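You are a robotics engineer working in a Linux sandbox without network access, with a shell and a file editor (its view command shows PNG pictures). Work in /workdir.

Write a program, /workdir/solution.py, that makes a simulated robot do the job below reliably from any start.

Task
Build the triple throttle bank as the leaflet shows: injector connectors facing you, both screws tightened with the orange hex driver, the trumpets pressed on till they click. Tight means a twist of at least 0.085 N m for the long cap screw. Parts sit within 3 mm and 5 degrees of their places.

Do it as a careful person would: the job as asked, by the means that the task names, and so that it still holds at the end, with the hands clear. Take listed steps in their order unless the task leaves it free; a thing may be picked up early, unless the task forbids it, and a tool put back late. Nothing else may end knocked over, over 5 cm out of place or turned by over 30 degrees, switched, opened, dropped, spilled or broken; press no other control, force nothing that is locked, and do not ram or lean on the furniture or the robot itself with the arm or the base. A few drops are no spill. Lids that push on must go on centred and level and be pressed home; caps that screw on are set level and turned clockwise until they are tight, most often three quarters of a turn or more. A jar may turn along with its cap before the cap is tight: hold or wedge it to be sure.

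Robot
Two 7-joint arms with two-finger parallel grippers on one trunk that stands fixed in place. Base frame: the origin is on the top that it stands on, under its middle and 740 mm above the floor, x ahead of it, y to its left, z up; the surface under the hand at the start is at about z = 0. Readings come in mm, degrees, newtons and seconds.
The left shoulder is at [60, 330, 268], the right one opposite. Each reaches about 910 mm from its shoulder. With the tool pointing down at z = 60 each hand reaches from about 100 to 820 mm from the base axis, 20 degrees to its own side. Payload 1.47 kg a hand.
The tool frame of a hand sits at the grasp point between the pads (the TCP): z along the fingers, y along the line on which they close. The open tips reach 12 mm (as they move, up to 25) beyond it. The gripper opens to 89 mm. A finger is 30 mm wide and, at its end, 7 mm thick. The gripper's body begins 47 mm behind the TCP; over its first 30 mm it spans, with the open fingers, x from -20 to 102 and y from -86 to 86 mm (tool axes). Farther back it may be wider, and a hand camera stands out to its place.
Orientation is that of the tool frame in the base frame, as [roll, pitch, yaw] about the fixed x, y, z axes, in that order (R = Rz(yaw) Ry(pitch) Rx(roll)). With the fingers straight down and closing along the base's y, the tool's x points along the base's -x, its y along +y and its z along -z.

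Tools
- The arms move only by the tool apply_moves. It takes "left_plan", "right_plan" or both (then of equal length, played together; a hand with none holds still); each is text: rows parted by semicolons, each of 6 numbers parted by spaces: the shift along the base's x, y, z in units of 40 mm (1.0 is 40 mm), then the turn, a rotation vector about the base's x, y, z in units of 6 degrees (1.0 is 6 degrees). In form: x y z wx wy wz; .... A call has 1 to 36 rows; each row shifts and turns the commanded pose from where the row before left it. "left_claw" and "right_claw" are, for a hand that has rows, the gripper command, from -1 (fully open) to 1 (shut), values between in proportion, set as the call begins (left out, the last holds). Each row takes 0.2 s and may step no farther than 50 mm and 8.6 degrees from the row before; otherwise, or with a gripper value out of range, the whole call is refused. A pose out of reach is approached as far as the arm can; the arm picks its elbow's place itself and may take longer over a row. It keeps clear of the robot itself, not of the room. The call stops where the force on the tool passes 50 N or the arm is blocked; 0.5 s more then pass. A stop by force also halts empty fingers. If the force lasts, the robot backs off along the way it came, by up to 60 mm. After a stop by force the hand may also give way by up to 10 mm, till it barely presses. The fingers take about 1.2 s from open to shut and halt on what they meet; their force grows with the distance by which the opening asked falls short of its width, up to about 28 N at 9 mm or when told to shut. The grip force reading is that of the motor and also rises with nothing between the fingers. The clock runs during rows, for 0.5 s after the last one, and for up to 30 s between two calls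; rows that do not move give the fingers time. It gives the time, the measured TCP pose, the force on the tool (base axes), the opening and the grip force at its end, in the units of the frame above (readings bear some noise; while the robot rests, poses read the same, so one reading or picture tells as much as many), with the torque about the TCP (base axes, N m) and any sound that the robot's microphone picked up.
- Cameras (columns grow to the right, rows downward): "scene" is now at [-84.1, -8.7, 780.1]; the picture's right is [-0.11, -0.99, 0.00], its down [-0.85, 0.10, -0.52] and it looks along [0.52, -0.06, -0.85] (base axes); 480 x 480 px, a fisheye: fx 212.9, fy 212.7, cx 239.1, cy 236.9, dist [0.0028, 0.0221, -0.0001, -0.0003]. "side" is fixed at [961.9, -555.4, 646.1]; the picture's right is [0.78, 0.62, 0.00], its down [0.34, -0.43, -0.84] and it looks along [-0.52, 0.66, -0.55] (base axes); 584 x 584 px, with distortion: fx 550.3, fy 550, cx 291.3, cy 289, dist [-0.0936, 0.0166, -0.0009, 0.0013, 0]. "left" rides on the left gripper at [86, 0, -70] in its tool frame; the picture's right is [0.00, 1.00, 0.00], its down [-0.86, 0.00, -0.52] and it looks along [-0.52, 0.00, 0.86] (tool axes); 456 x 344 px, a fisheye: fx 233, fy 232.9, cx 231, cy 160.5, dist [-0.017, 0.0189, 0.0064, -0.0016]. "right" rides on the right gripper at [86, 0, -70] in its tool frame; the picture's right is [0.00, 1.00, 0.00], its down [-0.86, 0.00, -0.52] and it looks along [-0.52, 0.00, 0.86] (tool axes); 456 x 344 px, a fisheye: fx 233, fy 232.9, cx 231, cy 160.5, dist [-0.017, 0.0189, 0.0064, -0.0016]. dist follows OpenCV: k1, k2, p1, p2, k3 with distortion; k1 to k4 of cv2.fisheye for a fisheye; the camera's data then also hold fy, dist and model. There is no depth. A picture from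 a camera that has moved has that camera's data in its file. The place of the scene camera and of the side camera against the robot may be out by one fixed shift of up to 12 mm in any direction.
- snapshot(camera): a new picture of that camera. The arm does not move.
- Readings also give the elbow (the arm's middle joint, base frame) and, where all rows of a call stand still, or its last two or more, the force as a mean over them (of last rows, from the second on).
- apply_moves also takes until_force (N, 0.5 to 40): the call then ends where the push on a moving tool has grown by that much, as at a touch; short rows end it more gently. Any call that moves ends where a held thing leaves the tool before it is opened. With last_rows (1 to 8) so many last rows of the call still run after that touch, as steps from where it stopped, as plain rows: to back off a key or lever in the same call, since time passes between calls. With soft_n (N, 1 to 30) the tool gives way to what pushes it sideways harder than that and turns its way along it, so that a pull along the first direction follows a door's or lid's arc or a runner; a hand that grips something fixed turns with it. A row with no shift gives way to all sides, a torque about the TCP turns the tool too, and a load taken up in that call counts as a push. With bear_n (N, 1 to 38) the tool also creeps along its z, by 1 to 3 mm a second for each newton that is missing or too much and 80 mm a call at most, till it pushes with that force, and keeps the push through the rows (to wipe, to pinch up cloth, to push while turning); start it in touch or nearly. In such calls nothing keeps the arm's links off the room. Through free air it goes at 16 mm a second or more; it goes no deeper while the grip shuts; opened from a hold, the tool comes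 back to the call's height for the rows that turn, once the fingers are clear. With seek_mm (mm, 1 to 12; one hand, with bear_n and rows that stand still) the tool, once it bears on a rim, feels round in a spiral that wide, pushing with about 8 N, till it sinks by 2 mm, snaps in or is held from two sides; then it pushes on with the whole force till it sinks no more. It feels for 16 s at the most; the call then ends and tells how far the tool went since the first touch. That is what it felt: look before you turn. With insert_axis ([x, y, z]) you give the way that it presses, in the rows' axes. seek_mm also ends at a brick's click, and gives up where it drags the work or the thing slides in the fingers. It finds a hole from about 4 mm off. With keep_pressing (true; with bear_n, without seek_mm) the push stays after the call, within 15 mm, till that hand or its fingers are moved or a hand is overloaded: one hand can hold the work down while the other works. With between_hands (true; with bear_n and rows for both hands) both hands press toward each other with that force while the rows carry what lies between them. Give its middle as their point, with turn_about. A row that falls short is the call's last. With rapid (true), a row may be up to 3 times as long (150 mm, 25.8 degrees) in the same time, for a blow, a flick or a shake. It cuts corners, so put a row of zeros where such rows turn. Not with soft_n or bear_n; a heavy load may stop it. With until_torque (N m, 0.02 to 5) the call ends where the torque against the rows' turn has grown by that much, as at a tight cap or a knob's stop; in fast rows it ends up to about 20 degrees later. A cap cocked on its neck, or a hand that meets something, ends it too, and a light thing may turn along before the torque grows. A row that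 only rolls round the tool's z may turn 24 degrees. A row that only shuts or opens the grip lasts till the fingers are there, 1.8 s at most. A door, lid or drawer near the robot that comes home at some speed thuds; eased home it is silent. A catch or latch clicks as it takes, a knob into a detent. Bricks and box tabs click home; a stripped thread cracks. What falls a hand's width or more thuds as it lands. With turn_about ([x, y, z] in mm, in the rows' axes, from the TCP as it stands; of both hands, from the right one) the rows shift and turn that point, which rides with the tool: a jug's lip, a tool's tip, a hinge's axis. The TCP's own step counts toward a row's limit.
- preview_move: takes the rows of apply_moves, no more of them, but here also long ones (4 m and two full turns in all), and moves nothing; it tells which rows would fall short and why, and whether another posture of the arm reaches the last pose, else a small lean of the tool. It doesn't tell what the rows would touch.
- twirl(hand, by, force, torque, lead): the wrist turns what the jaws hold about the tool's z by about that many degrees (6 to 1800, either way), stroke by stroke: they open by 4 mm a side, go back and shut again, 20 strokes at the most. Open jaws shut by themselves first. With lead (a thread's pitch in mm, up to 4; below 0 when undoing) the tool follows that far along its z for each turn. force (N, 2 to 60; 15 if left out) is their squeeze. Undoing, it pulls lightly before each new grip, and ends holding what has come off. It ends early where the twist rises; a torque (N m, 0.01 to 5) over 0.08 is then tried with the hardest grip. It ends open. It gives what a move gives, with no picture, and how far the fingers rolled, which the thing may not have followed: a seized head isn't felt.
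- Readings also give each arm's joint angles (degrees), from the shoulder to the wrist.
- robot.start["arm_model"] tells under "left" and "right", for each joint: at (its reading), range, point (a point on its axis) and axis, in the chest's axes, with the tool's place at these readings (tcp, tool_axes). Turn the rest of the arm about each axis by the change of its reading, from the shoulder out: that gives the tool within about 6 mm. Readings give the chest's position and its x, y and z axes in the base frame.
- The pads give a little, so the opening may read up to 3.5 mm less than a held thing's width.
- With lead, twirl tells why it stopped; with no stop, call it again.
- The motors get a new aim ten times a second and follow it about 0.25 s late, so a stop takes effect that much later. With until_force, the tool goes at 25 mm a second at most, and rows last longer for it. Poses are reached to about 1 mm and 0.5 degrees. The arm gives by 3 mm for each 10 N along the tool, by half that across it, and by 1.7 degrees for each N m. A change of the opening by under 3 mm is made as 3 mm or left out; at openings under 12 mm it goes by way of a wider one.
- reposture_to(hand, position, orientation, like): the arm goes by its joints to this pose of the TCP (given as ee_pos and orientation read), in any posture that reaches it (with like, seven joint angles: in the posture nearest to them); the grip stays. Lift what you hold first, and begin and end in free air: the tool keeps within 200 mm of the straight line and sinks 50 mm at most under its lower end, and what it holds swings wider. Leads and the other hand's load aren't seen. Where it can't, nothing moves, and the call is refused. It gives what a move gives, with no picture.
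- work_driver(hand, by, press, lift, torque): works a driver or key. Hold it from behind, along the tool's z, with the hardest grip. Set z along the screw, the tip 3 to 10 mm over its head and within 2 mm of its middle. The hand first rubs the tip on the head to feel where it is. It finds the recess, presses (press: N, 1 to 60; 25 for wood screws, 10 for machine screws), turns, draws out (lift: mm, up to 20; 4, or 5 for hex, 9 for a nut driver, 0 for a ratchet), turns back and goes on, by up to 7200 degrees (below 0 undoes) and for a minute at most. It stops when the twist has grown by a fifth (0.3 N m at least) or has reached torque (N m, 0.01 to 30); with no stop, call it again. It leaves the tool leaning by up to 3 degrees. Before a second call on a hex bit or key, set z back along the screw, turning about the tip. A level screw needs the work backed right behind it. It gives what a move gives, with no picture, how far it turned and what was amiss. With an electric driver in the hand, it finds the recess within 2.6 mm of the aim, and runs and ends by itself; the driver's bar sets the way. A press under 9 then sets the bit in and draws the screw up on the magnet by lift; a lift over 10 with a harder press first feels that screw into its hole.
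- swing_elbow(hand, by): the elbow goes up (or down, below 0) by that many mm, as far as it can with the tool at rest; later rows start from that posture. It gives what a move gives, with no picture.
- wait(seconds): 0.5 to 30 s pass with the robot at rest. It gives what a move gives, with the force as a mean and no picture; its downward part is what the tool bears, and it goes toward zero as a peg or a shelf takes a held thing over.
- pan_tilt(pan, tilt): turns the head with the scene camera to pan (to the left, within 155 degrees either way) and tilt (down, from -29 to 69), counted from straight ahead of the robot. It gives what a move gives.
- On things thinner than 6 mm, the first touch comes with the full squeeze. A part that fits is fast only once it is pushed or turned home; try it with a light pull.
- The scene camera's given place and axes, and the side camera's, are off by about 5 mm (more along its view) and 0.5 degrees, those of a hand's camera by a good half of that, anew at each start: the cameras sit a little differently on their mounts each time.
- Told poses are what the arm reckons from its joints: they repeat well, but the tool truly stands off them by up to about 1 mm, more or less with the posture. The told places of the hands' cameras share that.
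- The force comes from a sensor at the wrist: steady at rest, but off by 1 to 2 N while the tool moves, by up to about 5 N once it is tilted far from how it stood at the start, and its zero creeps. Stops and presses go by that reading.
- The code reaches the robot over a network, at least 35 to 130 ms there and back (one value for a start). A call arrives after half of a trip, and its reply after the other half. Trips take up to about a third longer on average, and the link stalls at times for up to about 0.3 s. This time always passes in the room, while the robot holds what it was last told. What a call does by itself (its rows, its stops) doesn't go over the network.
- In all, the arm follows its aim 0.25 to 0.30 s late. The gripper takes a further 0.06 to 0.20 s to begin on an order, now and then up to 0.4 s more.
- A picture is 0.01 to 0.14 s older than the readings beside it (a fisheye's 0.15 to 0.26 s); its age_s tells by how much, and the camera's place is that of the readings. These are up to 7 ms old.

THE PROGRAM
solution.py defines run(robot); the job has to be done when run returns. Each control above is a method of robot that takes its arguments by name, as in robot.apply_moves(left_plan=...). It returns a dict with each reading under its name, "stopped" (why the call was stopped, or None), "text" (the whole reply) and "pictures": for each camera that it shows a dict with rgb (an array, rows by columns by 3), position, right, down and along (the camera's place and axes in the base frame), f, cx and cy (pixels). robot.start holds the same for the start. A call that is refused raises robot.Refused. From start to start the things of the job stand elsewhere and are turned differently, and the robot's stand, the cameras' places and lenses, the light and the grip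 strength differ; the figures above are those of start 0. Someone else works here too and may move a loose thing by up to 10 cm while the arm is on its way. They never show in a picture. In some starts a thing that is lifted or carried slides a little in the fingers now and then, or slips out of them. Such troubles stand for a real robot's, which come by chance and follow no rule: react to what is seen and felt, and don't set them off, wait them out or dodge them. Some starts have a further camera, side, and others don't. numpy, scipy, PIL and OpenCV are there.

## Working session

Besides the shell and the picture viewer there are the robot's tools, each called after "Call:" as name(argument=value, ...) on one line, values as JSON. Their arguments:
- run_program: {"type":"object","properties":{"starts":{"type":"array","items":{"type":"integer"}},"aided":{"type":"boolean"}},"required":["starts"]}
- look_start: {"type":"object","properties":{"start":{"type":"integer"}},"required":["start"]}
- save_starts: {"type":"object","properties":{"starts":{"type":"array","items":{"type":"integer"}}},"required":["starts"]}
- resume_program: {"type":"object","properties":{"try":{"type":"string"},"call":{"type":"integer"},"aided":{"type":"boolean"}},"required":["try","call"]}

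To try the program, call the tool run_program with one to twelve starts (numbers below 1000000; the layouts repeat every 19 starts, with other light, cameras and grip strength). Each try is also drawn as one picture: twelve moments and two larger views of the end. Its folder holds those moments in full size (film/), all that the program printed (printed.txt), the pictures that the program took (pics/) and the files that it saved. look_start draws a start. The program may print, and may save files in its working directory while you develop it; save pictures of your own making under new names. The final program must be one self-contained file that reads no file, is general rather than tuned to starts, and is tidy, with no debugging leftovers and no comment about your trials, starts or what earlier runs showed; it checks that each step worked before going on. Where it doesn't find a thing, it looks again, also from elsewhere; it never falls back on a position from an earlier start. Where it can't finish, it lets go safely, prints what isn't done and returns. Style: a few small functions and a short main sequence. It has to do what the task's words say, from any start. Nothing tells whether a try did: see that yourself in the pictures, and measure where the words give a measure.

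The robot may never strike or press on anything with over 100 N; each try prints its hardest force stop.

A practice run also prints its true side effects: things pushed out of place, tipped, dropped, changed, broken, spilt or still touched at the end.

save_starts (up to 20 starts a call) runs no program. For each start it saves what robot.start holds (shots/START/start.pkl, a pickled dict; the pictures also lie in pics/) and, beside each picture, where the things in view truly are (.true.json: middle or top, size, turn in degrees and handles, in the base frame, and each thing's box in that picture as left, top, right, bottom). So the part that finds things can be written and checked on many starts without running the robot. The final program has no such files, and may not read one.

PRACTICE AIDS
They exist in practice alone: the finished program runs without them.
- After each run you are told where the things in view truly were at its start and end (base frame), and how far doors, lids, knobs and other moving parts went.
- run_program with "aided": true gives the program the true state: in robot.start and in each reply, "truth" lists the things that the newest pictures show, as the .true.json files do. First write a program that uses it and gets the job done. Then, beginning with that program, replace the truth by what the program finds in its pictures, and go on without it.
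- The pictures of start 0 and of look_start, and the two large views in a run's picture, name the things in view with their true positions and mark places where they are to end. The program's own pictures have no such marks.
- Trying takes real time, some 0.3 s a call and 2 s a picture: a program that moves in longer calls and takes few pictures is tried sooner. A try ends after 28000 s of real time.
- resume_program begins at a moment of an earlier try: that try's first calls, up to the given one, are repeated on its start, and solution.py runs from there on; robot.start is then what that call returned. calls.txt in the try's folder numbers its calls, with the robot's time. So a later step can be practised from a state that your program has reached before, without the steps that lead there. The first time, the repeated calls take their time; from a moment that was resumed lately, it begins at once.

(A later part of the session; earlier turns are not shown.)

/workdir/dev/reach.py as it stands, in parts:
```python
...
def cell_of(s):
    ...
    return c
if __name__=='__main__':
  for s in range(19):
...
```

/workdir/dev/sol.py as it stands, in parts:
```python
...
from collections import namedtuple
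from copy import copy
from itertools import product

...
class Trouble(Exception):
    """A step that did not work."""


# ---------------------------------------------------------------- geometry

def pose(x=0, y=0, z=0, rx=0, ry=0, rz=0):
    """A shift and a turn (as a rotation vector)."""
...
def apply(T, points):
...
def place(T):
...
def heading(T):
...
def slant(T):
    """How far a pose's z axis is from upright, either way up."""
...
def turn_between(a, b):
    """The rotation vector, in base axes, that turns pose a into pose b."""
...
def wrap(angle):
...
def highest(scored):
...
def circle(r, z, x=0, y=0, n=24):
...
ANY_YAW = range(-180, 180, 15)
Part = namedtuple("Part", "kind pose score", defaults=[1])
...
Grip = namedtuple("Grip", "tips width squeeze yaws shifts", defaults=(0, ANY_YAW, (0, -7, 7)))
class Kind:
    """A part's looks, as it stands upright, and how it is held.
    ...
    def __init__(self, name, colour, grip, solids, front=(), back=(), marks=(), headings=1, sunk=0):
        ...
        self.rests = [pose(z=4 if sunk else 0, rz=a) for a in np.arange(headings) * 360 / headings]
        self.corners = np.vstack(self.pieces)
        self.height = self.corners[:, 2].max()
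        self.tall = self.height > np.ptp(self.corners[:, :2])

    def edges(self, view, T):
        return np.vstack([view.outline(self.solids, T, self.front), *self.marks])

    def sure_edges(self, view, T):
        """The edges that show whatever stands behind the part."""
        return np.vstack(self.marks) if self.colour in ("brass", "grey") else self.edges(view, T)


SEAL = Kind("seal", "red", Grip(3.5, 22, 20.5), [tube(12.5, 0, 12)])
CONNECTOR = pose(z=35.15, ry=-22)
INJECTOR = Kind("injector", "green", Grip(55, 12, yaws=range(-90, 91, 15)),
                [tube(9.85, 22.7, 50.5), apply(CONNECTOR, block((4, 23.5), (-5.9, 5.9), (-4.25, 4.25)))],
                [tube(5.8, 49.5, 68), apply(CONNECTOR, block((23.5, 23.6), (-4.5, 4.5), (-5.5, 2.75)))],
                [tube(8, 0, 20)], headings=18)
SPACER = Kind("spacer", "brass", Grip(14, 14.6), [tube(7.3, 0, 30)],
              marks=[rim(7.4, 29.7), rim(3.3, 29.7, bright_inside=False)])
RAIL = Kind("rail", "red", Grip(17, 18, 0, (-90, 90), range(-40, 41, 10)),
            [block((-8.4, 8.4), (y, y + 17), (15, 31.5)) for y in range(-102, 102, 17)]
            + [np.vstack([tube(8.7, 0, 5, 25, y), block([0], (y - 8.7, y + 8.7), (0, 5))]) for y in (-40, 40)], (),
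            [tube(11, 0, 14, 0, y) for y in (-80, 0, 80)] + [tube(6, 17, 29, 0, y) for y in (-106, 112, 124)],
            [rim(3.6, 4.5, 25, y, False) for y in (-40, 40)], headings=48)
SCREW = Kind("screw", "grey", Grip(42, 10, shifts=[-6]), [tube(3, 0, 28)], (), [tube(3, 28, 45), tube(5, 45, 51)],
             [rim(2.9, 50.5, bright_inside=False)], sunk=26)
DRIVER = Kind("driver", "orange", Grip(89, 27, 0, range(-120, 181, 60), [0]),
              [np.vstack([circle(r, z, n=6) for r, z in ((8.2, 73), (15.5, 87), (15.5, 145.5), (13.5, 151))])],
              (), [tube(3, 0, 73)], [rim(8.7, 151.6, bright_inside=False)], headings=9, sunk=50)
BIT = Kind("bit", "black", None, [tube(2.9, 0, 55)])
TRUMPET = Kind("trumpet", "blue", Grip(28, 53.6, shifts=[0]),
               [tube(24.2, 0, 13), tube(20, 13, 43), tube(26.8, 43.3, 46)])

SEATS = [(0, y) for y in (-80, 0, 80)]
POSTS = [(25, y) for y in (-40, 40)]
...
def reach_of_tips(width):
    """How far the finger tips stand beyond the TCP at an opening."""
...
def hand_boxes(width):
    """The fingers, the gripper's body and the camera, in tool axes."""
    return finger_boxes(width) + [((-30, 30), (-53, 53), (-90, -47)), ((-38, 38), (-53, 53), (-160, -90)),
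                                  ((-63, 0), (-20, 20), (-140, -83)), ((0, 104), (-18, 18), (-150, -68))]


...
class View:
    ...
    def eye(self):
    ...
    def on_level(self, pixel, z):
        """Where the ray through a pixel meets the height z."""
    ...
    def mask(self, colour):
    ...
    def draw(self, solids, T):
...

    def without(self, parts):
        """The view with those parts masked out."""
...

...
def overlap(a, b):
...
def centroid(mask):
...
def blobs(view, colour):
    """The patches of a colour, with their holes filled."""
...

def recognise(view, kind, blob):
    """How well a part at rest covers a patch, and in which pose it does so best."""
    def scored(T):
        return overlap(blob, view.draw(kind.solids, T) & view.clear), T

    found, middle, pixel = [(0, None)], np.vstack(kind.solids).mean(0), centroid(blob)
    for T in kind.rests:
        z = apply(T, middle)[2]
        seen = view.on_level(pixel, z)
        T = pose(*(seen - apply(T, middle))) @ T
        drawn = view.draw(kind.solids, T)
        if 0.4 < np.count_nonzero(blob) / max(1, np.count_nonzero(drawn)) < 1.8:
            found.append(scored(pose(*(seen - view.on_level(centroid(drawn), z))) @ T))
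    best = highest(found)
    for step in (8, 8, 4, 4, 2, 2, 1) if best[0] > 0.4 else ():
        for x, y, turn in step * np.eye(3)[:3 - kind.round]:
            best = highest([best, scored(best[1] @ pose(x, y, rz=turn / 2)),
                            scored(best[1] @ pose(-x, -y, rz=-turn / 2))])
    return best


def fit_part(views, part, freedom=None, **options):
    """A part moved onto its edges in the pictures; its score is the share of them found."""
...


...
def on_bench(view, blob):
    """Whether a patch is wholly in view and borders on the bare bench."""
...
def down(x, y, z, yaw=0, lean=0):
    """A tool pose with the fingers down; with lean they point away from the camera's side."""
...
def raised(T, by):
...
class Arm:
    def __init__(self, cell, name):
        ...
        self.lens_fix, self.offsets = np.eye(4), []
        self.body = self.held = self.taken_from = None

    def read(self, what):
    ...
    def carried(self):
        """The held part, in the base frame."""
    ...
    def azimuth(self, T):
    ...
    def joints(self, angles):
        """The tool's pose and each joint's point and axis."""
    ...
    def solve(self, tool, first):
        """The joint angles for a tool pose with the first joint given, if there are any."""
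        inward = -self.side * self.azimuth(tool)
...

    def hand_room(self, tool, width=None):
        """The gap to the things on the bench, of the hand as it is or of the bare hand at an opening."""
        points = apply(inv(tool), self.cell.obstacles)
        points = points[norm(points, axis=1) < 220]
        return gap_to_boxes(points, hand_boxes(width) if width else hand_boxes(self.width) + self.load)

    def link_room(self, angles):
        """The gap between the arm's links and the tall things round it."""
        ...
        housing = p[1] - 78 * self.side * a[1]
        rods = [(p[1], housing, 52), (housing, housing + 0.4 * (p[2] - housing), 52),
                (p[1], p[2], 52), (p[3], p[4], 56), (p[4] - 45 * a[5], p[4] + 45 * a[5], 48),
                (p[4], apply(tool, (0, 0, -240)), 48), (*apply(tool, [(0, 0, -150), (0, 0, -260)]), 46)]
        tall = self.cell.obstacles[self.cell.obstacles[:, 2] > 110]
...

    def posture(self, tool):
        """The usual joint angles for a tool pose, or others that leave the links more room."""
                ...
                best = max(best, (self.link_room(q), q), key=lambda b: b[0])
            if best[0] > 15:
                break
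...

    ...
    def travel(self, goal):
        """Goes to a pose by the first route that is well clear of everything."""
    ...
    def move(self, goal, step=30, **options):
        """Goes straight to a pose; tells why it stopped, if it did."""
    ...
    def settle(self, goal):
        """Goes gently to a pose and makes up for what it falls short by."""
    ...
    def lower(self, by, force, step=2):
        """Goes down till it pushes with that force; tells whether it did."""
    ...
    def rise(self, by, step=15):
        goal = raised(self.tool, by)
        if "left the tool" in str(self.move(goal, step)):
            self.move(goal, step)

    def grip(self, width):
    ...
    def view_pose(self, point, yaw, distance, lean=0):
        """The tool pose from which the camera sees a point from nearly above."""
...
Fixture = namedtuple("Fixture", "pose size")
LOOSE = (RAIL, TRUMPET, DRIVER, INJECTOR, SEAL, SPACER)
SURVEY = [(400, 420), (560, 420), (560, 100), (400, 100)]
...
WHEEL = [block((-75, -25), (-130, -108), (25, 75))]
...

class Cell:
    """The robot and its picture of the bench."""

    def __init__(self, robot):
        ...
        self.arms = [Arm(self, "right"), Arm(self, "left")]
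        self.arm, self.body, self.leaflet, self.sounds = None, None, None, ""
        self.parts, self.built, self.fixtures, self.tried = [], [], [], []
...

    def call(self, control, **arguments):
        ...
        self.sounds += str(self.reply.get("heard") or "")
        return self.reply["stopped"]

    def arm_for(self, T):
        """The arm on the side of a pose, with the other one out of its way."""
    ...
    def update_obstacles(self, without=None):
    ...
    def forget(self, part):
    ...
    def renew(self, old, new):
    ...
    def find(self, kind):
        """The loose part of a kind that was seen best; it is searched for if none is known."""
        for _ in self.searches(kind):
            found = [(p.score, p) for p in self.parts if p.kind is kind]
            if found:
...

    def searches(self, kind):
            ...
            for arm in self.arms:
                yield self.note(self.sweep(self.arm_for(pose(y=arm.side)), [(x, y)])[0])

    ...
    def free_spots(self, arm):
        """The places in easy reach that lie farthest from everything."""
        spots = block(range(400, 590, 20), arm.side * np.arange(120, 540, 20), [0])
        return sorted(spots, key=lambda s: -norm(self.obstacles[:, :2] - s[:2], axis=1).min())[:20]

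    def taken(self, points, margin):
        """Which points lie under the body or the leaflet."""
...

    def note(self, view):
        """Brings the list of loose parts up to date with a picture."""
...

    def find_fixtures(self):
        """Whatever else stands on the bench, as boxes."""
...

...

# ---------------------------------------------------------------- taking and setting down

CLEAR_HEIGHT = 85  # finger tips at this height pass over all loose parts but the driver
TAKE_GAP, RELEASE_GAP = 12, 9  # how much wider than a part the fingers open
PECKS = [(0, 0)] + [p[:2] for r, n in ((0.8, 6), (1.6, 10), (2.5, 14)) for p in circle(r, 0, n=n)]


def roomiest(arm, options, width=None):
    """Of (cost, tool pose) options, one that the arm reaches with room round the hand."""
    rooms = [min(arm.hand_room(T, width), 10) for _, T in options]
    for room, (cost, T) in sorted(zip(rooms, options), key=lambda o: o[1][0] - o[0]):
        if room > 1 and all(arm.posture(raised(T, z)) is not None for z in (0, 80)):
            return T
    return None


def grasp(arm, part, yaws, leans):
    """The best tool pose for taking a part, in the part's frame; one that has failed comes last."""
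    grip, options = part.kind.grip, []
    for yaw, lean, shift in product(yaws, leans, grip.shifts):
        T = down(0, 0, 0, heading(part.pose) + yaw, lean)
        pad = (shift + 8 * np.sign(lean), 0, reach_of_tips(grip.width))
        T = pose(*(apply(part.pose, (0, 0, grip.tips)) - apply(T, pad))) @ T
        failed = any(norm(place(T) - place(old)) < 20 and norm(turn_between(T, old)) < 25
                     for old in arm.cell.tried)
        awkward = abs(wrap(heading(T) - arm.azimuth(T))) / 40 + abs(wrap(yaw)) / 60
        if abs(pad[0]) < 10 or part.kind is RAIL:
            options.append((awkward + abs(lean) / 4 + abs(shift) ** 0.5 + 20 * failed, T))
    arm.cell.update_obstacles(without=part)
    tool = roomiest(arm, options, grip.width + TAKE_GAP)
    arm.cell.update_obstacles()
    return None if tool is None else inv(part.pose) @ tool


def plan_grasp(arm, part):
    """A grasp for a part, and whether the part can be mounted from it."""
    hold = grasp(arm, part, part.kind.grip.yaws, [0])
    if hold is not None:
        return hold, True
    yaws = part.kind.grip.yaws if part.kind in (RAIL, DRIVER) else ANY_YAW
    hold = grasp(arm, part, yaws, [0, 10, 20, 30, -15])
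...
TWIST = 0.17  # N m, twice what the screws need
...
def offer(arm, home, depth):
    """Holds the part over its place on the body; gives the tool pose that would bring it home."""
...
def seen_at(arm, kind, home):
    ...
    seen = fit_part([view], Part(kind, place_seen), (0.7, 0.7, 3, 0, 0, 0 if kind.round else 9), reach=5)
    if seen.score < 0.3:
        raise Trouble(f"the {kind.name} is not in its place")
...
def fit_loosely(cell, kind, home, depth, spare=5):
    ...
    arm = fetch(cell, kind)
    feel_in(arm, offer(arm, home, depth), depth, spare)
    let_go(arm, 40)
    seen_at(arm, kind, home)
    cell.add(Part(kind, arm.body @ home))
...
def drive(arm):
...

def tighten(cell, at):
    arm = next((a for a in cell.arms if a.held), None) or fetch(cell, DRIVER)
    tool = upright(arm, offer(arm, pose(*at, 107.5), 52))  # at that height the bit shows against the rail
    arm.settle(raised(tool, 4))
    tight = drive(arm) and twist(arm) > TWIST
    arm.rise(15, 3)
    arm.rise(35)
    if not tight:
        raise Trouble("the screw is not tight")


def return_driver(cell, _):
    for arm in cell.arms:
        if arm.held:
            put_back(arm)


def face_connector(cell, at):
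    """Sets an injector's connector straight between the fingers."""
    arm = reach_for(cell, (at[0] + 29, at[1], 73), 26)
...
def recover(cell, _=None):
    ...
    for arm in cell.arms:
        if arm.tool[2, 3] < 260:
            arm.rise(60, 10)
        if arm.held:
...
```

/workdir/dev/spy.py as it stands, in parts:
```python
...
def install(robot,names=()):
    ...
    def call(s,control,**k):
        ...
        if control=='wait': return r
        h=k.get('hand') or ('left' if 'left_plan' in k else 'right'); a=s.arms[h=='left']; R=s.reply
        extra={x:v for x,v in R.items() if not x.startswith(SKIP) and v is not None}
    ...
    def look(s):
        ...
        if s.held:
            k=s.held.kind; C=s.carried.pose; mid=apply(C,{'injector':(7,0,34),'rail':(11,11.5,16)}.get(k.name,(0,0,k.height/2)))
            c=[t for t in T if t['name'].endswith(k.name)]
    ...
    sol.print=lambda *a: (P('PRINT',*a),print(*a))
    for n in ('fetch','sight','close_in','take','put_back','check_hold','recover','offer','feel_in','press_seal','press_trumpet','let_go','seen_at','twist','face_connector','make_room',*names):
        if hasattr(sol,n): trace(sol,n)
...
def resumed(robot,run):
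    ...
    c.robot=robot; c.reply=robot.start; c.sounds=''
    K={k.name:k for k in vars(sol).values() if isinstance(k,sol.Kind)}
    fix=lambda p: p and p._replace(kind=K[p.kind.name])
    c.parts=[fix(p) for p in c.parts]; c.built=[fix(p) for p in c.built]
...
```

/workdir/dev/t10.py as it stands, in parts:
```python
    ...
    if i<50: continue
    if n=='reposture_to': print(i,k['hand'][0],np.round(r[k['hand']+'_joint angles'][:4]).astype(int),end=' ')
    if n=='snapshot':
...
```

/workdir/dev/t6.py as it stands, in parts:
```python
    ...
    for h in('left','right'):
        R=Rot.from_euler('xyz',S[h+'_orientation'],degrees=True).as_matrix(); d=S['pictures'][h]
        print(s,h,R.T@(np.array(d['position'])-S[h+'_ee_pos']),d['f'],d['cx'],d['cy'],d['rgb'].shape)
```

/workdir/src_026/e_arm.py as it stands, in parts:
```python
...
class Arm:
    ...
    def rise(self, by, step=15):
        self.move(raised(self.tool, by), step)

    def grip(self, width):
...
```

```bash
cd /workdir && cp -r src src_035 && python3 - <<'EOF'
def sub(f,a,b):
    s=open(f).read(); assert s.count(a)==1,(f,a,s.count(a)); open(f,'w').write(s.replace(a,b))
A,B,C,D,E,F,G,H=['src/'+n+'.py' for n in 'a_geometry b_things c_vision d_search e_arm f_cell g_handling h_steps'.split()]
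sub(A,'from copy import copy\n','from contextlib import suppress\nfrom copy import copy\n')
sub(A,'''    """A step that did not work."""
''','''    """A step that did not work."""


class Dropped(Trouble):
    """The held part has left the hand."""
''')
# kinds
sub(B,'''        self.tall = self.height > np.ptp(self.corners[:, :2])
''','''        self.tall = self.height > np.ptp(self.corners[:, :2])
        self.standing, self.frame, self.fallen = self, np.eye(4), []

    def lies(self, at, height, width, slope=0, roll=90, aside=0):
        """Adds a way of lying, as a kind whose x runs to the top end from under the place of its grip.

        That place is at a length along the axis and a way aside of it, at a height over the bench.
        """
        frame = pose(z=height, ry=90 - slope) @ pose(rz=roll) @ pose(x=-aside, z=-at)
        solids = self.pieces if self.colour == "grey" else self.solids
        kind = Kind(f"fallen {self.name}", self.colour, Grip(1, width, self.grip.squeeze),
                    *([apply(frame, piece) for piece in group] for group in (solids, self.front, self.pieces)),
                    headings=24)
        kind.standing, kind.frame = self, frame
        self.fallen.append(kind)
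''')
sub(B,'''        return np.vstack(self.marks) if self.colour in ("brass", "grey") else self.edges(view, T)''',
'''        return np.vstack(self.marks) if self.marks and self.colour in ("brass", "grey") else self.edges(view, T)''')
sub(B,'''SEATS = [''','''SEAL.lies(8, 12.5, 22)
INJECTOR.lies(42, 9.85, 33, aside=7)
INJECTOR.lies(42, 9.85, 33, aside=7, roll=-90)
SPACER.lies(25, 7.3, 14.6)
SCREW.lies(48, 5, 10, slope=2.5)
DRIVER.lies(105, 13.5, 29)
TRUMPET.lies(30, 26, 53.6, slope=3.3)

SEATS = [''')
sub(B,'''((-38, 38), (-53, 53), (-160, -90)),
                                  ((-63''','''((-38, 38), (-53, 53), (-160, -90)),
                                  ((-46, 46), (-46, 46), (-250, -150)),
                                  ((-63''')
# arm
sub(E,'points[norm(points, axis=1) < 220]','points[norm(points - (0, 0, -50), axis=1) < 230]')
sub(E,'''        rods = [(p[1], housing, 52), (housing, housing + 0.4 * (p[2] - housing), 52),''','''        rods = [(p[1], housing, 54), (housing, housing + 0.45 * (p[2] - housing), 62),''')
sub(E,'''                (p[4], apply(tool, (0, 0, -240)), 48), (*apply(tool, [(0, 0, -150), (0, 0, -260)]), 46)]''','''                (p[4], apply(tool, (0, 0, -240)), 48)]''')
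sub(E,'(0, None)\n        for first','(4, None)\n        for first')
sub(E,'if best[0] > 15:','if best[0] > 18:')
sub(E,'''        goal = raised(self.tool, by)
        if "left the tool" in str(self.move(goal, step)):
            self.move(goal, step)
''','''        self.move(raised(self.tool, by), step)
''')
sub(E,'self.body = self.held = self.taken_from = None','self.body = self.held = None')
# cell
sub(F,'''        self.arm, self.body, self.leaflet, self.sounds = None, None, None, ""''','''        self.arm = self.body = self.leaflet = self.holder = None
        self.sounds = ""''')
sub(F,'''        return self.reply["stopped"]
''','''        if "left the tool" in str(self.reply["stopped"]) and self.arm.held:
            check_hold(self.arm)
            raise Trouble(f"the {self.arm.held.kind.name} has shifted in the fingers")
        return self.reply["stopped"]
''')
sub(F,'''            found = [(p.score, p) for p in self.parts if p.kind is kind]''','''            found = [(p.score + (p.kind is kind), p) for p in self.parts if p.kind.standing is kind]''')
sub(F,'''[(x, y)])[0])''','''[(x, y)])[0], kind)''')
sub(F,'range(400, 590, 20), arm.side * np.arange(120, 540, 20)','range(400, 570, 20), arm.side * np.arange(120, 500, 20)')
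s=open(F).read(); a=s.index('    def note(self, view):'); b=s.index('    def find_fixtures')
s=s[:a]+'''    def sightings(self, view, kind, wanted):
        """The loose parts of a kind in a picture; a wanted kind may also lie on its side."""
        mounted = view.draw(WHEEL * (kind is SPACER), self.body)
        for part in self.built:
            mounted |= view.draw(part.kind.solids * (part.kind.colour == kind.colour), part.pose)
        ways = [kind] * (kind is not SCREW) + kind.fallen * wanted
        for blob in blobs(view, kind.colour) if ways else ():
            if mounted[blob].mean() < 0.3 and on_bench(view, blob):
                part = max((recognise(view, way, blob) for way in ways), key=lambda p: p.score)
                if part.score > 0.55 and self.is_open(place(part.pose)):
                    yield part._replace(score=part.score - norm(place(view.eye) - place(part.pose)) / 1000)

    def note(self, view, wanted=None):
        """Brings the list of loose parts up to date with a picture."""
        bench = view.mask("bench")
        drawn = [view.draw(p.kind.solids, p.pose) for p in self.parts]
        self.parts = [p for p, d in zip(self.parts, drawn) if d.sum() < 30 or bench[d].mean() < 0.75]
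        for kind in LOOSE:
            for new in self.sightings(view, kind, kind is wanted):
                rivals = [p for p in self.parts if p.kind.colour == kind.colour and coincide(p, new)]
                if new.score > 0.2 and all(p.kind.standing is kind and p.score < new.score
                                           or kind is RAIL is not p.kind for p in rivals):
                    self.parts = [p for p in self.parts if not any(p is r for r in rivals)] + [new]
        self.update_obstacles()

'''+s[b:]
open(F,'w').write(s)
sub(F,'LOOSE = (RAIL, TRUMPET, DRIVER, INJECTOR, SEAL, SPACER)','LOOSE = (RAIL, TRUMPET, DRIVER, INJECTOR, SEAL, SPACER, SCREW)')
sub(F,'''class Cell:''','''def coincide(old, new):
    """Whether two parts were seen in one and the same place."""
    return (norm((apply(old.pose, old.kind.corners) - place(new.pose))[:, :2], axis=1).min() < 18
            or old.kind is new.kind and norm(place(old.pose) - place(new.pose)) < 30)


class Cell:''')
sub(F,'''    def sightings(''','''    def is_open(self, point):
        """Whether a point lies on the open bench."""
        return 100 < point[0] < 690 and abs(point[1]) < 598 and not self.taken(point, -3)

    def sightings(''')
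# vision
s=open(C).read(); a=s.index('def recognise'); b=s.index('def fit_part')
s=s[:a]+'''def recognise(view, kind, blob):
    """The part at rest that best covers a patch; its score tells how well."""
    def scored(T):
        return overlap(blob, view.draw(kind.solids, T) & view.clear), T

    found, middle, pixel = [(0, None)], np.vstack(kind.solids).mean(0), centroid(blob)
    for T in kind.rests:
        z = apply(T, middle)[2]
        seen = view.on_level(pixel, z)
        T = pose(*(seen - apply(T, middle))) @ T
        drawn = view.draw(kind.solids, T)
        if 0.4 < np.count_nonzero(blob) / max(1, np.count_nonzero(drawn)) < 1.8:
            found.append(scored(pose(*(seen - view.on_level(centroid(drawn), z))) @ T))
    best = highest(found)
    for step in (8, 8, 4, 4, 2, 2, 1) if best[0] > 0.4 else ():
        for x, y, turn in step * np.eye(3)[:3 - kind.round]:
            best = highest([best, scored(best[1] @ pose(x, y, rz=turn / 2)),
                            scored(best[1] @ pose(-x, -y, rz=-turn / 2))])
    return Part(kind, best[1], best[0] - 0.05 * (kind is not kind.standing))


'''+s[b:]
open(C,'w').write(s)

open(G,'w').write('''# ---------------------------------------------------------------- taking and setting down

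CLEAR_HEIGHT = 85  # finger tips at this height pass over all loose parts but the driver
TAKE_GAP, RELEASE_GAP = 12, 9  # how much wider than a part the fingers open
PECKS = [(0, 0)] + [p[:2] for r, n in ((0.8, 6), (1.6, 10), (2.5, 14)) for p in circle(r, 0, n=n)]


def roomiest(arm, options, width=None):
    """Of (cost, tool pose) options, one that the arm reaches from above with room round the hand."""
    rooms = [min(arm.hand_room(T, width), 10) for _, T in options]
    for room, (cost, T) in sorted(zip(rooms, options), key=lambda o: o[1][0] - o[0]):
        if (room > 1 and all(arm.hand_room(raised(T, z), width) > min(room, 6) - 1 for z in (40, 80))
                and all(arm.posture(raised(T, z)) is not None for z in (0, 80))):
            return T
    return None


def grasps(kind):
    """Ways to take a kind of part, as (turn, lean, shift on the pads): the wanted ones, then makeshifts.

    A fallen part is taken aslant from its top end, so that a quarter turn of the hand stands it up.
    """
    if kind is not kind.standing:
        return ([(0, 38, 15), (180, -52, -15)],
                [(yaw, lean, 15 * np.sign(lean)) for yaw in (0, 180) for lean in (0, 12, -12, 24, -24)])
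    yaws = kind.grip.yaws if kind in (RAIL, DRIVER) else ANY_YAW
    leaning = [(yaw, lean, shift + 8 * np.sign(lean))
               for yaw, lean, shift in product(yaws, (0, 10, 20, 30, -15), kind.grip.shifts)]
    return (list(product(kind.grip.yaws, [0], kind.grip.shifts)),
            [way for way in leaning if abs(way[2]) < 10 or kind is RAIL])


def best_grasp(arm, part, ways):
    """The best tool pose for taking a part; one that has failed comes last."""
    grip, options = part.kind.grip, []
    for yaw, lean, shift in ways:
        T = down(0, 0, 0, heading(part.pose) + yaw, lean)
        T = pose(*(apply(part.pose, (0, 0, grip.tips)) - apply(T, (shift, 0, reach_of_tips(grip.width))))) @ T
        failed = any(norm(place(T) - place(old)) < 20 and norm(turn_between(T, old)) < 25
                     for old in arm.cell.tried)
        awkward = abs(wrap(heading(T) - arm.azimuth(T))) / 40 + abs(wrap(yaw)) / 60
        options.append((awkward + abs(lean) / 4 + abs(shift) ** 0.5 + 20 * failed, T))
    arm.cell.update_obstacles(without=part)
    tool = roomiest(arm, options, grip.width + TAKE_GAP)
    arm.cell.update_obstacles()
    return tool


def plan_grasp(arm, part):
    """A tool pose for taking a part, in the part's frame, and whether the part can be mounted from it."""
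    for makeshift, ways in enumerate(grasps(part.kind)):
        if (tool := best_grasp(arm, part, ways)) is not None:
            return inv(part.pose) @ tool, not makeshift and part.kind is part.kind.standing
    raise Trouble(f"the {part.kind.name} at {place(part.pose)[:2].round()} cannot be reached")


def above(part, hold, by):
    """The tool pose of a grasp, raised till the finger tips are that far over the part."""
    return raised(part.pose @ hold, part.kind.height - part.kind.grip.tips + by)


def sight(arm, part):
    """Looks for a part where it was last seen; gives it as it is now, or None."""
    top, kind = apply(part.pose, (0, 0, part.kind.height)), part.kind.standing
    views = [arm.view_pose(top, arm.azimuth(part.pose) + yaw, 220, lean)
             for lean in (0, 12, 24, 36) for yaw in (0, -30, 30)]
    with suppress(StopIteration):
        arm.travel(next(T for T in views if arm.hand_room(T) > 15 and arm.posture(T) is not None))
    view = arm.look()
    arm.cell.forget(part)
    arm.cell.note(view, kind)
    near = [p for p in arm.cell.parts if p.kind.standing is kind and norm(place(p.pose) - place(part.pose)) < 40]
    return arm.cell.renew(near[0], fit_part([view], near[0])) if near else None


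def close_in(arm, part, hold):
    """Brings the open hand over a part, looking as it comes; gives the part, or None if it is gone."""
    arm.grip(part.kind.grip.width + TAKE_GAP)
    for go, by in ((arm.travel, max(30, CLEAR_HEIGHT - part.kind.height)), (arm.settle, 10)):
        go(above(part, hold, by))
        view = arm.look()
        seen = fit_part([view], part, reach=5)
        if seen.score < 0.4:
            arm.cell.forget(part)
            arm.cell.note(view)
            return None
        part = arm.cell.renew(part, seen)
    return part


def fills_hand(arm, kind):
    """Whether the opening suits a kind of part; a soft one gives in the grip."""
    return abs(arm.width - kind.grip.width) < (9 if kind.grip.squeeze else 3.5)


def take(arm, part, hold):
    """Grips a part, notes how it sits in the hand and lifts it."""
    arm.cell.tried.append(part.pose @ hold)
    arm.settle(above(part, hold, 10))
    arm.settle(part.pose @ hold)
    arm.grip(part.kind.grip.squeeze)
    if not fills_hand(arm, part.kind):
        arm.grip(part.kind.grip.width + TAKE_GAP)
        raise Trouble(f"the {part.kind.name} was missed")
    arm.cell.tried.pop()
    arm.cell.forget(part)
    arm.held = Part(part.kind, inv(arm.tool) @ fit_part([arm.look()], part, reach=4).pose)
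    arm.rise(10, 4)
    arm.rise(70)


def check_hold(arm):
    """Looks whether the held part is still there, and allows for any sliding; gives the picture."""
    view, (kind, T, _) = arm.look(), arm.carried
    if not fills_hand(arm, kind) or kind.grip.squeeze and view.coverage(arm.carried) < 0.2:
        arm.held = None
        raise Dropped(f"the {kind.name} slipped out of the fingers")
    pads = view.tool @ pose(*apply(arm.held.pose, (0, 0, kind.grip.tips + 6)))
    if kind is DRIVER:
        for _ in range(2):
            T, _ = fit([view], kind.edges, kind.colour, T, (0, 0, 6, 0, 0, 0), pads, 12)
            T, _ = fit([view], BIT.edges, BIT.colour, T, (0, 0, 0, 1, 3, 0), pads, 8)
    else:
        seen, share = fit([view], kind.edges, kind.colour, T, (0.3, 0.3, 6, 0, 6 * kind.tall, 0), pads, 12)
        T = seen if share > 0.5 and norm(place(seen) - place(T)) > 2.2 else T
    arm.held = Part(kind, inv(view.tool) @ T)
    return view


def feel_in(arm, tool, depth, spare, force=6):
    """Lowers the held part into a hole, trying round about, till it is within spare of the tool pose."""
    hover = depth + 4
    for shift in PECKS:
        arm.settle(raised(pose(*shift) @ tool, hover))
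        arm.lower(hover + 2, force, 1.5)
        short = arm.tool[2, 3] - tool[2, 3]
        if short < spare:
            return
        hover = max(depth, short) + 3
        arm.rise(hover - short, 5)
    raise Trouble(f"the {arm.held.kind.name} does not go in")


def let_go(arm, lift):
    width, arm.held = arm.held.kind.grip.width, None
    arm.grip(width + RELEASE_GAP)
    arm.rise(lift, 10)


def as_it_rests(held):
    """A held part as a standing one, if the hand can stand it up."""
    upright = Part(held.kind.standing, held.pose @ held.kind.frame)
    return upright if slant(upright.pose) < 58 else held


def resting_place(arm):
    """The held part as it may rest in its holder, or else on a free spot of the bench, easy to take."""
    kind, hold, _ = as_it_rests(arm.held)
    spots = [arm.cell.holder] if kind.sunk else arm.cell.free_spots(arm)
    options = [(rank / 8 + abs(yaw) / 20, spot @ pose(rz=yaw) @ inv(hold))
               for rank, spot in enumerate(spots) for yaw in ANY_YAW]
    tool = roomiest(arm, [(cost + abs(heading(T)) / 30, T) for cost, T in options],
                    arm.width + RELEASE_GAP if kind.sunk else None)
    if tool is None:
        raise Trouble(f"there is no room to set the {kind.name} down")
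    return Part(kind, tool @ hold)


def put_back(arm):
    part = resting_place(arm)
    arm.travel(raised(part.pose @ inv(as_it_rests(arm.held).pose), 80))
    check_hold(arm)
    tool = part.pose @ inv(as_it_rests(arm.held).pose)
    if part.kind.sunk:
        feel_in(arm, tool, part.kind.sunk, 7)
    elif not arm.move(raised(tool, 14), 5, until_force=5):
        arm.lower(20, 3, 1)
    let_go(arm, CLEAR_HEIGHT)
    arm.cell.parts.append(part)
    arm.cell.update_obstacles()


def fetch(cell, kind):
    """Gets a part of a kind into a hand, held so that it can be mounted; gives the arm."""
    for _ in range(8):
        part = cell.find(kind)
        if part.kind.sunk:
            cell.holder = part.pose
        arm = cell.arm_for(cell.holder if kind.sunk else part.pose)
        if part.kind is SCREW or (part := sight(arm, part)):
            hold, final = plan_grasp(arm, part)
            if part := close_in(arm, part, hold):
                if part.kind.sunk:
                    cell.holder = part.pose
                take(arm, part, hold)
                if final:
                    return arm
                put_back(arm)
    raise Trouble(f"no {kind.name} could be picked up")


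''')
sub(F,'''        return sorted(spots, key=lambda s: -norm(self.obstacles[:, :2] - s[:2], axis=1).min())[:20]''','''        spots = sorted(spots, key=lambda s: -norm(self.obstacles[:, :2] - s[:2], axis=1).min())
        return [pose(*spot) for spot in spots[:20]]''')
sub(C,'''    def without(self, parts):''','''    def coverage(self, part):
        """The share of a part's outline that shows its colour."""
        drawn = self.draw(part.kind.solids, part.pose) & self.clear
        return np.count_nonzero(self.mask(part.kind.colour) & drawn) / max(30, np.count_nonzero(drawn))

    def without(self, parts):''')
sub(H,'''    if seen.score < 0.3:''','''    if seen.score < 0.3 or view.coverage(seen) < 0.2 and kind is not SCREW:''')
sub(H,'''    feel_in(arm, offer(arm, home, depth), depth, spare)
    let_go(arm, 40)
''','''    with suppress(Dropped):  # it may have dropped into its place
        feel_in(arm, offer(arm, home, depth), depth, spare)
        let_go(arm, 40)
''')
s=open(H).read(); a=s.index('def tighten'); b=s.index('def face_connector')
s=s[:a]+'''def tighten(cell, at):
    arm = cell.arm if cell.arm.held else fetch(cell, DRIVER)
    for _ in range(3):
        tool = offer(arm, pose(*at, 107.5), 52)  # at that height the bit shows against the rail
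        arm.settle(raised(upright(arm, tool), 4))
        tight = drive(arm) and twist(arm) > TWIST
        arm.rise(15, 3)
        arm.rise(35)
        if tight:
            return
    raise Trouble("the screw is not tight")


def return_driver(cell, _):
    if cell.arm.held or cell.find(DRIVER).kind is not DRIVER and fetch(cell, DRIVER):
        put_back(cell.arm)


'''+s[b:]
s=s.replace('tries=6','tries=10')
open(H,'w').write(s)
s=open('dev/spy.py').read()
s=s.replace("k=s.held.kind; C=s.carried.pose;","k=s.held.kind.standing; C=s.carried.pose@s.held.kind.frame;")
s=s.replace("    K={k.name:k for k in vars(sol).values() if isinstance(k,sol.Kind)}\n    fix=lambda p: p and p._replace(kind=K[p.kind.name])","    K={k.name:k for b in vars(sol).values() if isinstance(b,sol.Kind) for k in [b,*b.fallen]}\n    fix=lambda p: p and p._replace(kind=K[p.kind.name])\n    c.holder=getattr(c,'holder',None)")
s=s.replace("for n in ('fetch',","for n in ('plan_grasp','resting_place','fetch',")
open('dev/spy.py','w').write(s)
EOF
python3 dev/build.py && cd dev && python3 -c "import sol"; cat build.py
```

```text
import glob
open('/workdir/dev/sol.py','w').write(''.join(open(f).read() for f in sorted(glob.glob('/workdir/src/*.py'))).rstrip()+'\n')
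```

```bash
cd /workdir && cat > dev/ed.py <<'EOF'
A,B,C,D,E,F,G,H=['/workdir/src/'+n+'.py' for n in 'a_geometry b_things c_vision d_search e_arm f_cell g_handling h_steps'.split()]
def sub(f,a,b):
    s=open(f).read(); assert s.count(a)==1,(f,a,s.count(a)); open(f,'w').write(s.replace(a,b))
def span(f,a,b,new):
    s=open(f).read(); i=s.index(a); j=s.index(b,i) if b else len(s); open(f,'w').write(s[:i]+new+s[j:])
EOF
cd dev && python3 - <<'EOF'
from ed import *
span(G,'def fetch(',None,'''def pick_up(cell, kind):
    """Gets a part of a kind into a hand; tells whether it can be mounted as it is held."""
    for _ in range(6):
        part = cell.find(kind)
        arm = cell.arm_for(cell.holder if kind.sunk and part.kind is not kind else part.pose)
        if part.kind is SCREW or (part := sight(arm, part)):
            hold, final = plan_grasp(arm, part)
            if part := close_in(arm, part, hold):
                take(arm, part, hold)
                return final
    raise Trouble(f"no {kind.name} could be picked up")


def fetch(cell, kind):
    """Takes a part, setting it down and taking it anew till it can be mounted; gives the arm."""
    for _ in range(5):
        if pick_up(cell, kind):
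            return cell.arm
        put_back(cell.arm)
    raise Trouble(f"the {kind.name} cannot be got upright into the hand")


''')
sub(G,'''    arm.cell.forget(part)
    arm.held = Part(''','''    arm.cell.forget(part)
    arm.cell.holder = part.pose if part.kind.sunk else arm.cell.holder
    arm.held = Part(''')
span(H,'def return_driver','def face_connector','''def return_driver(cell, _):
    for _ in range(4):
        if cell.arm.held:
            put_back(cell.arm)
        if cell.find(DRIVER).kind is DRIVER:
            return
        pick_up(cell, DRIVER)
    raise Trouble("the driver is not back in its stand")


''')
sub(H,'''        if arm.tool[2, 3] < 260:
''','''        if arm.tool[2, 3] < (260 if arm.held or arm.hand_room(arm.tool) < 8 else 70):
''')
sub(H,' < 0.2 and kind is not SCREW:',' < 0.2:')
sub(F,'''        ways = [kind] * (kind is not SCREW) + kind.fallen * wanted
''','''        ways = [kind] * (kind is not SCREW) + kind.fallen * (wanted and not (kind.sunk and self.holder is None))
''')
sub(B,'''        self.corners = np.vstack(self.pieces)
''','''        self.coloured, self.corners = self.pieces if colour == "grey" else solids, np.vstack(self.pieces)
''')
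sub(B,'''        solids = self.pieces if self.colour == "grey" else self.solids
        kind = Kind(f"fallen {self.name}", self.colour, Grip(1, width, self.grip.squeeze),
                    *([apply(frame, piece) for piece in group] for group in (solids, self.front, self.pieces)),
                    headings=24)
''','''        groups = [[apply(frame, piece) for piece in group] for group in (self.coloured, self.front, self.pieces)]
        kind = Kind(f"fallen {self.name}", self.colour, Grip(1, width, self.grip.squeeze), *groups, headings=24)
''')
sub(C,'self.draw(part.kind.solids, part.pose) & self.clear','self.draw(part.kind.coloured, part.pose) & self.clear')
EOF
cat > dry.py <<'EOF'
"""Kinematic dry run: no pictures, perfect knowledge; reports planning troubles and least gaps."""
import sys; sys.path.insert(0,'/workdir/dev')
from reach import *
class Fake:
    class Refused(Exception): pass
    def __init__(s,c): s.c=c; s.r=dict(c.reply,stopped=None); c.robot=s; s.min=dict(link=(99,0),j6=(99,0)); s.tag=''; s.n=0
    def set(s,a,q):
        T=a.joints(q)[0]; s.r=dict(s.r); s.r[a.name+'_joint angles']=q; s.r[a.name+'_ee_pos']=place(T)
        s.r[a.name+'_orientation']=Rotation.from_matrix(T[:3,:3]).as_euler('xyz',degrees=True)
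        for k,v in (('link',a.link_room(q)),('j6',abs(q[5]))): s.min[k]=min(s.min[k],(round(v),s.tag))
    def reposture_to(s,hand,like,**k): s.n+=1; s.set(s.c.arms[hand=='left'],np.array(like)); return s.r
    def wait(s,**k): return s.r
    def apply_moves(s,**k):
        a=s.c.arms['left_plan' in k]; s.r=dict(s.r)
        if a.name+'_claw' in k:
            w=44.5*(1-k[a.name+'_claw']); s.r[a.name+'_width']=w if w>0 else s.width; return s.r
        d=np.array([[float(x) for x in r.split()] for r in k[a.name+'_plan'].split(';')]).sum(0)
        G=pose(*(place(a.tool)+40*d[:3]),*6*d[3:]); G[:3,:3]=G[:3,:3]@a.tool[:3,:3]; q=a.read('joint angles')
        for _ in range(40):
            T,p,ax=a.joints(q); e=np.r_[(place(G)-place(T))/5,turn_between(T,G)]
            if abs(e).max()<0.01: break
            J=np.c_[np.radians(np.cross(ax,place(T)-p))/5,ax].T; st=np.linalg.pinv(J)@e; q=q+st*min(1,4/abs(st).max()); q[3]=min(q[3],175)
        if abs(e).max()>0.3: print('   SHORT',s.tag,e)
        s.set(a,q); return s.r
class V:
    def __init__(s,a): s.tool=a.tool
sol.Arm.look=lambda a: V(a)
sol.fit_part=lambda views,part,*a,**k: part
sol.body_seen=lambda arm,view: arm.body
sol.check_hold=lambda arm: V(arm)
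sol.seen_at=lambda arm,kind,home: pose(z=-1)
sol.feel_in=lambda arm,tool,*a: (arm.move(tool))
sol.Arm.push=lambda a,f: setattr(a.cell,'sounds','snap')
sol.Arm.lower=lambda a,*k: a.rise(-14)
sol.drive=lambda a: True; sol.twist=lambda a: 1
sol.face_connector=lambda cell,at: (reach_for(cell,(at[0]+29,at[1],73),26).rise(60))
sol.STEPS[:]=[(w,p,[getattr(sol,f.__name__,f) for f in fs]) for w,p,fs in sol.STEPS[1:]]
_forget=sol.Cell.forget; _take=sol.take
def forget(c,p): c.last=p; _forget(c,p)
sol.Cell.forget=forget
sol.Cell.note=lambda c,v,w=None: (c.parts.append(c.last._replace(score=1)),c.update_obstacles())
def take(arm,part,hold):
    R=arm.cell.robot; R.width=part.kind.grip.width; R.tag=f'{part.kind.name}{place(part.pose)[:2].astype(int)}h{heading(part.pose):.0f}l{slant(part.pose@hold):.0f}'; R.takes.append(R.tag); _take(arm,part,hold)
sol.take=take
sol.Cell.searches=lambda c,k: iter([None])
def fresh(s):
    c=cell_of(s); R=Fake(c); R.takes=[]; c.reply=R.r
    for a in c.arms: R.set(a,a.posture(down(420,470*a.side,320)))
    c.reply=R.r; return c,R
def jitter(c,rng,by):
    for i,p in enumerate(c.parts):
        if p.kind.sunk: continue
        for _ in range(50):
            T=pose(*rng.uniform(-by,by,2))@p.pose@pose(rz=rng.uniform(-180,180)*(1 if p.kind is not RAIL else 0.1))
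            c.update_obstacles(without=p); P=apply(T,p.kind.corners)
            low=c.obstacles[c.obstacles[:,2]<60]
            if min(norm(low[:,:2]-q[:2],axis=1).min() for q in P[::7])>14 and not c.taken(P,10).any() and norm(abs(place(T))[:2]-(60,330))>140 and abs(T[1,3])<580 and T[0,3]<650:
                c.parts[i]=p._replace(pose=T); break
    c.update_obstacles()
def go(c,R,label):
    try:
        for w,places,steps in sol.STEPS:
            for at in places:
                for st in steps: R.tag=st.__name__; st(c,at)
        sol.withdraw(c,None); res='ok'
    except Trouble as e: res=f'!!! {R.tag}: {e}'
    print(label,res,R.min,'takes',len(R.takes),flush=True)
if __name__=='__main__':
    by=float(sys.argv[1])
    for s in map(int,sys.argv[2:]) if sys.argv[2:] else range(19):
        c,R=fresh(s%19)
        if by: jitter(c,np.random.default_rng(s),by)
        go(c,R,s)
EOF
time (python3 dry.py 0 $(seq 0 9) > /tmp/d1 & python3 dry.py 0 $(seq 10 18) > /tmp/d2; wait); cat /tmp/d1 /tmp/d2
```

```text
0 ok {'link': (2, 'injector[ 306 -249]h-159l0'), 'j6': (28, 'spacer[ 385 -102]h-155l0')} takes 15
1 ok {'link': (11, 'seal[ 559 -392]h107l0'), 'j6': (27, 'seal[ 447 -214]h-154l0')} takes 18
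2 ok {'link': (4, 'injector[ 305 -461]h-179l0'), 'j6': (24, 'seal[ 221 -348]h98l20')} takes 17
3 ok {'link': (10, 'trumpet[315 335]h168l0'), 'j6': (23, 'seal[ 345 -168]h-174l0')} takes 15
4 ok {'link': (15, 'seal[ 575 -480]h-88l0'), 'j6': (28, 'trumpet[372 252]h171l0')} takes 15
5 ok {'link': (6, 'injector[ 287 -397]h-163l10'), 'j6': (15, 'trumpet[289 310]h144l10')} takes 17
6 ok {'link': (2, 'injector[ 231 -387]h-63l20'), 'j6': (22, 'seal[ 334 -172]h39l0')} takes 17
7 ok {'link': (4, 'rail[ 560 -480]h-0l0'), 'j6': (25, 'spacer[ 316 -110]h83l0')} takes 19
8 ok {'link': (14, 'trumpet[273 294]h-77l10'), 'j6': (22, 'seal[ 332 -153]h-75l0')} takes 17
9 ok {'link': (6, 'trumpet[311 331]h110l0'), 'j6': (28, 'seal[ 460 -194]h21l0')} takes 15
10 ok {'link': (6, 'injector[ 306 -310]h-150l0'), 'j6': (29, 'trumpet[412 244]h77l0')} takes 17
11 ok {'link': (17, '<lambda>'), 'j6': (25, 'spacer[ 368 -242]h-6l0')} takes 18
12 ok {'link': (15, 'injector[ 335 -385]h-89l0'), 'j6': (27, 'spacer[ 406 -450]h-68l0')} takes 16
13 ok {'link': (4, 'injector[ 317 -310]h-43l0'), 'j6': (26, 'spacer[ 404 -297]h-84l0')} takes 18
14 ok {'link': (5, 'injector[ 255 -165]h38l0'), 'j6': (16, 'trumpet[277 415]h176l10')} takes 16
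15 ok {'link': (18, 'trumpet[504 444]h80l0'), 'j6': (22, 'seal[ 341 -192]h-116l0')} takes 16
16 ok {'link': (6, 'trumpet[281 393]h21l10'), 'j6': (28, 'spacer[ 451 -329]h30l0')} takes 18
17 ok {'link': (17, 'fit_seal'), 'j6': (26, 'spacer[326 -87]h-87l0')} takes 17
18 ok {'link': (10, 'fit_trumpet'), 'j6': (27, 'trumpet[266 402]h108l20')} takes 18
real	1m48.225s
user	3m19.263s
sys	0m2.717s
```

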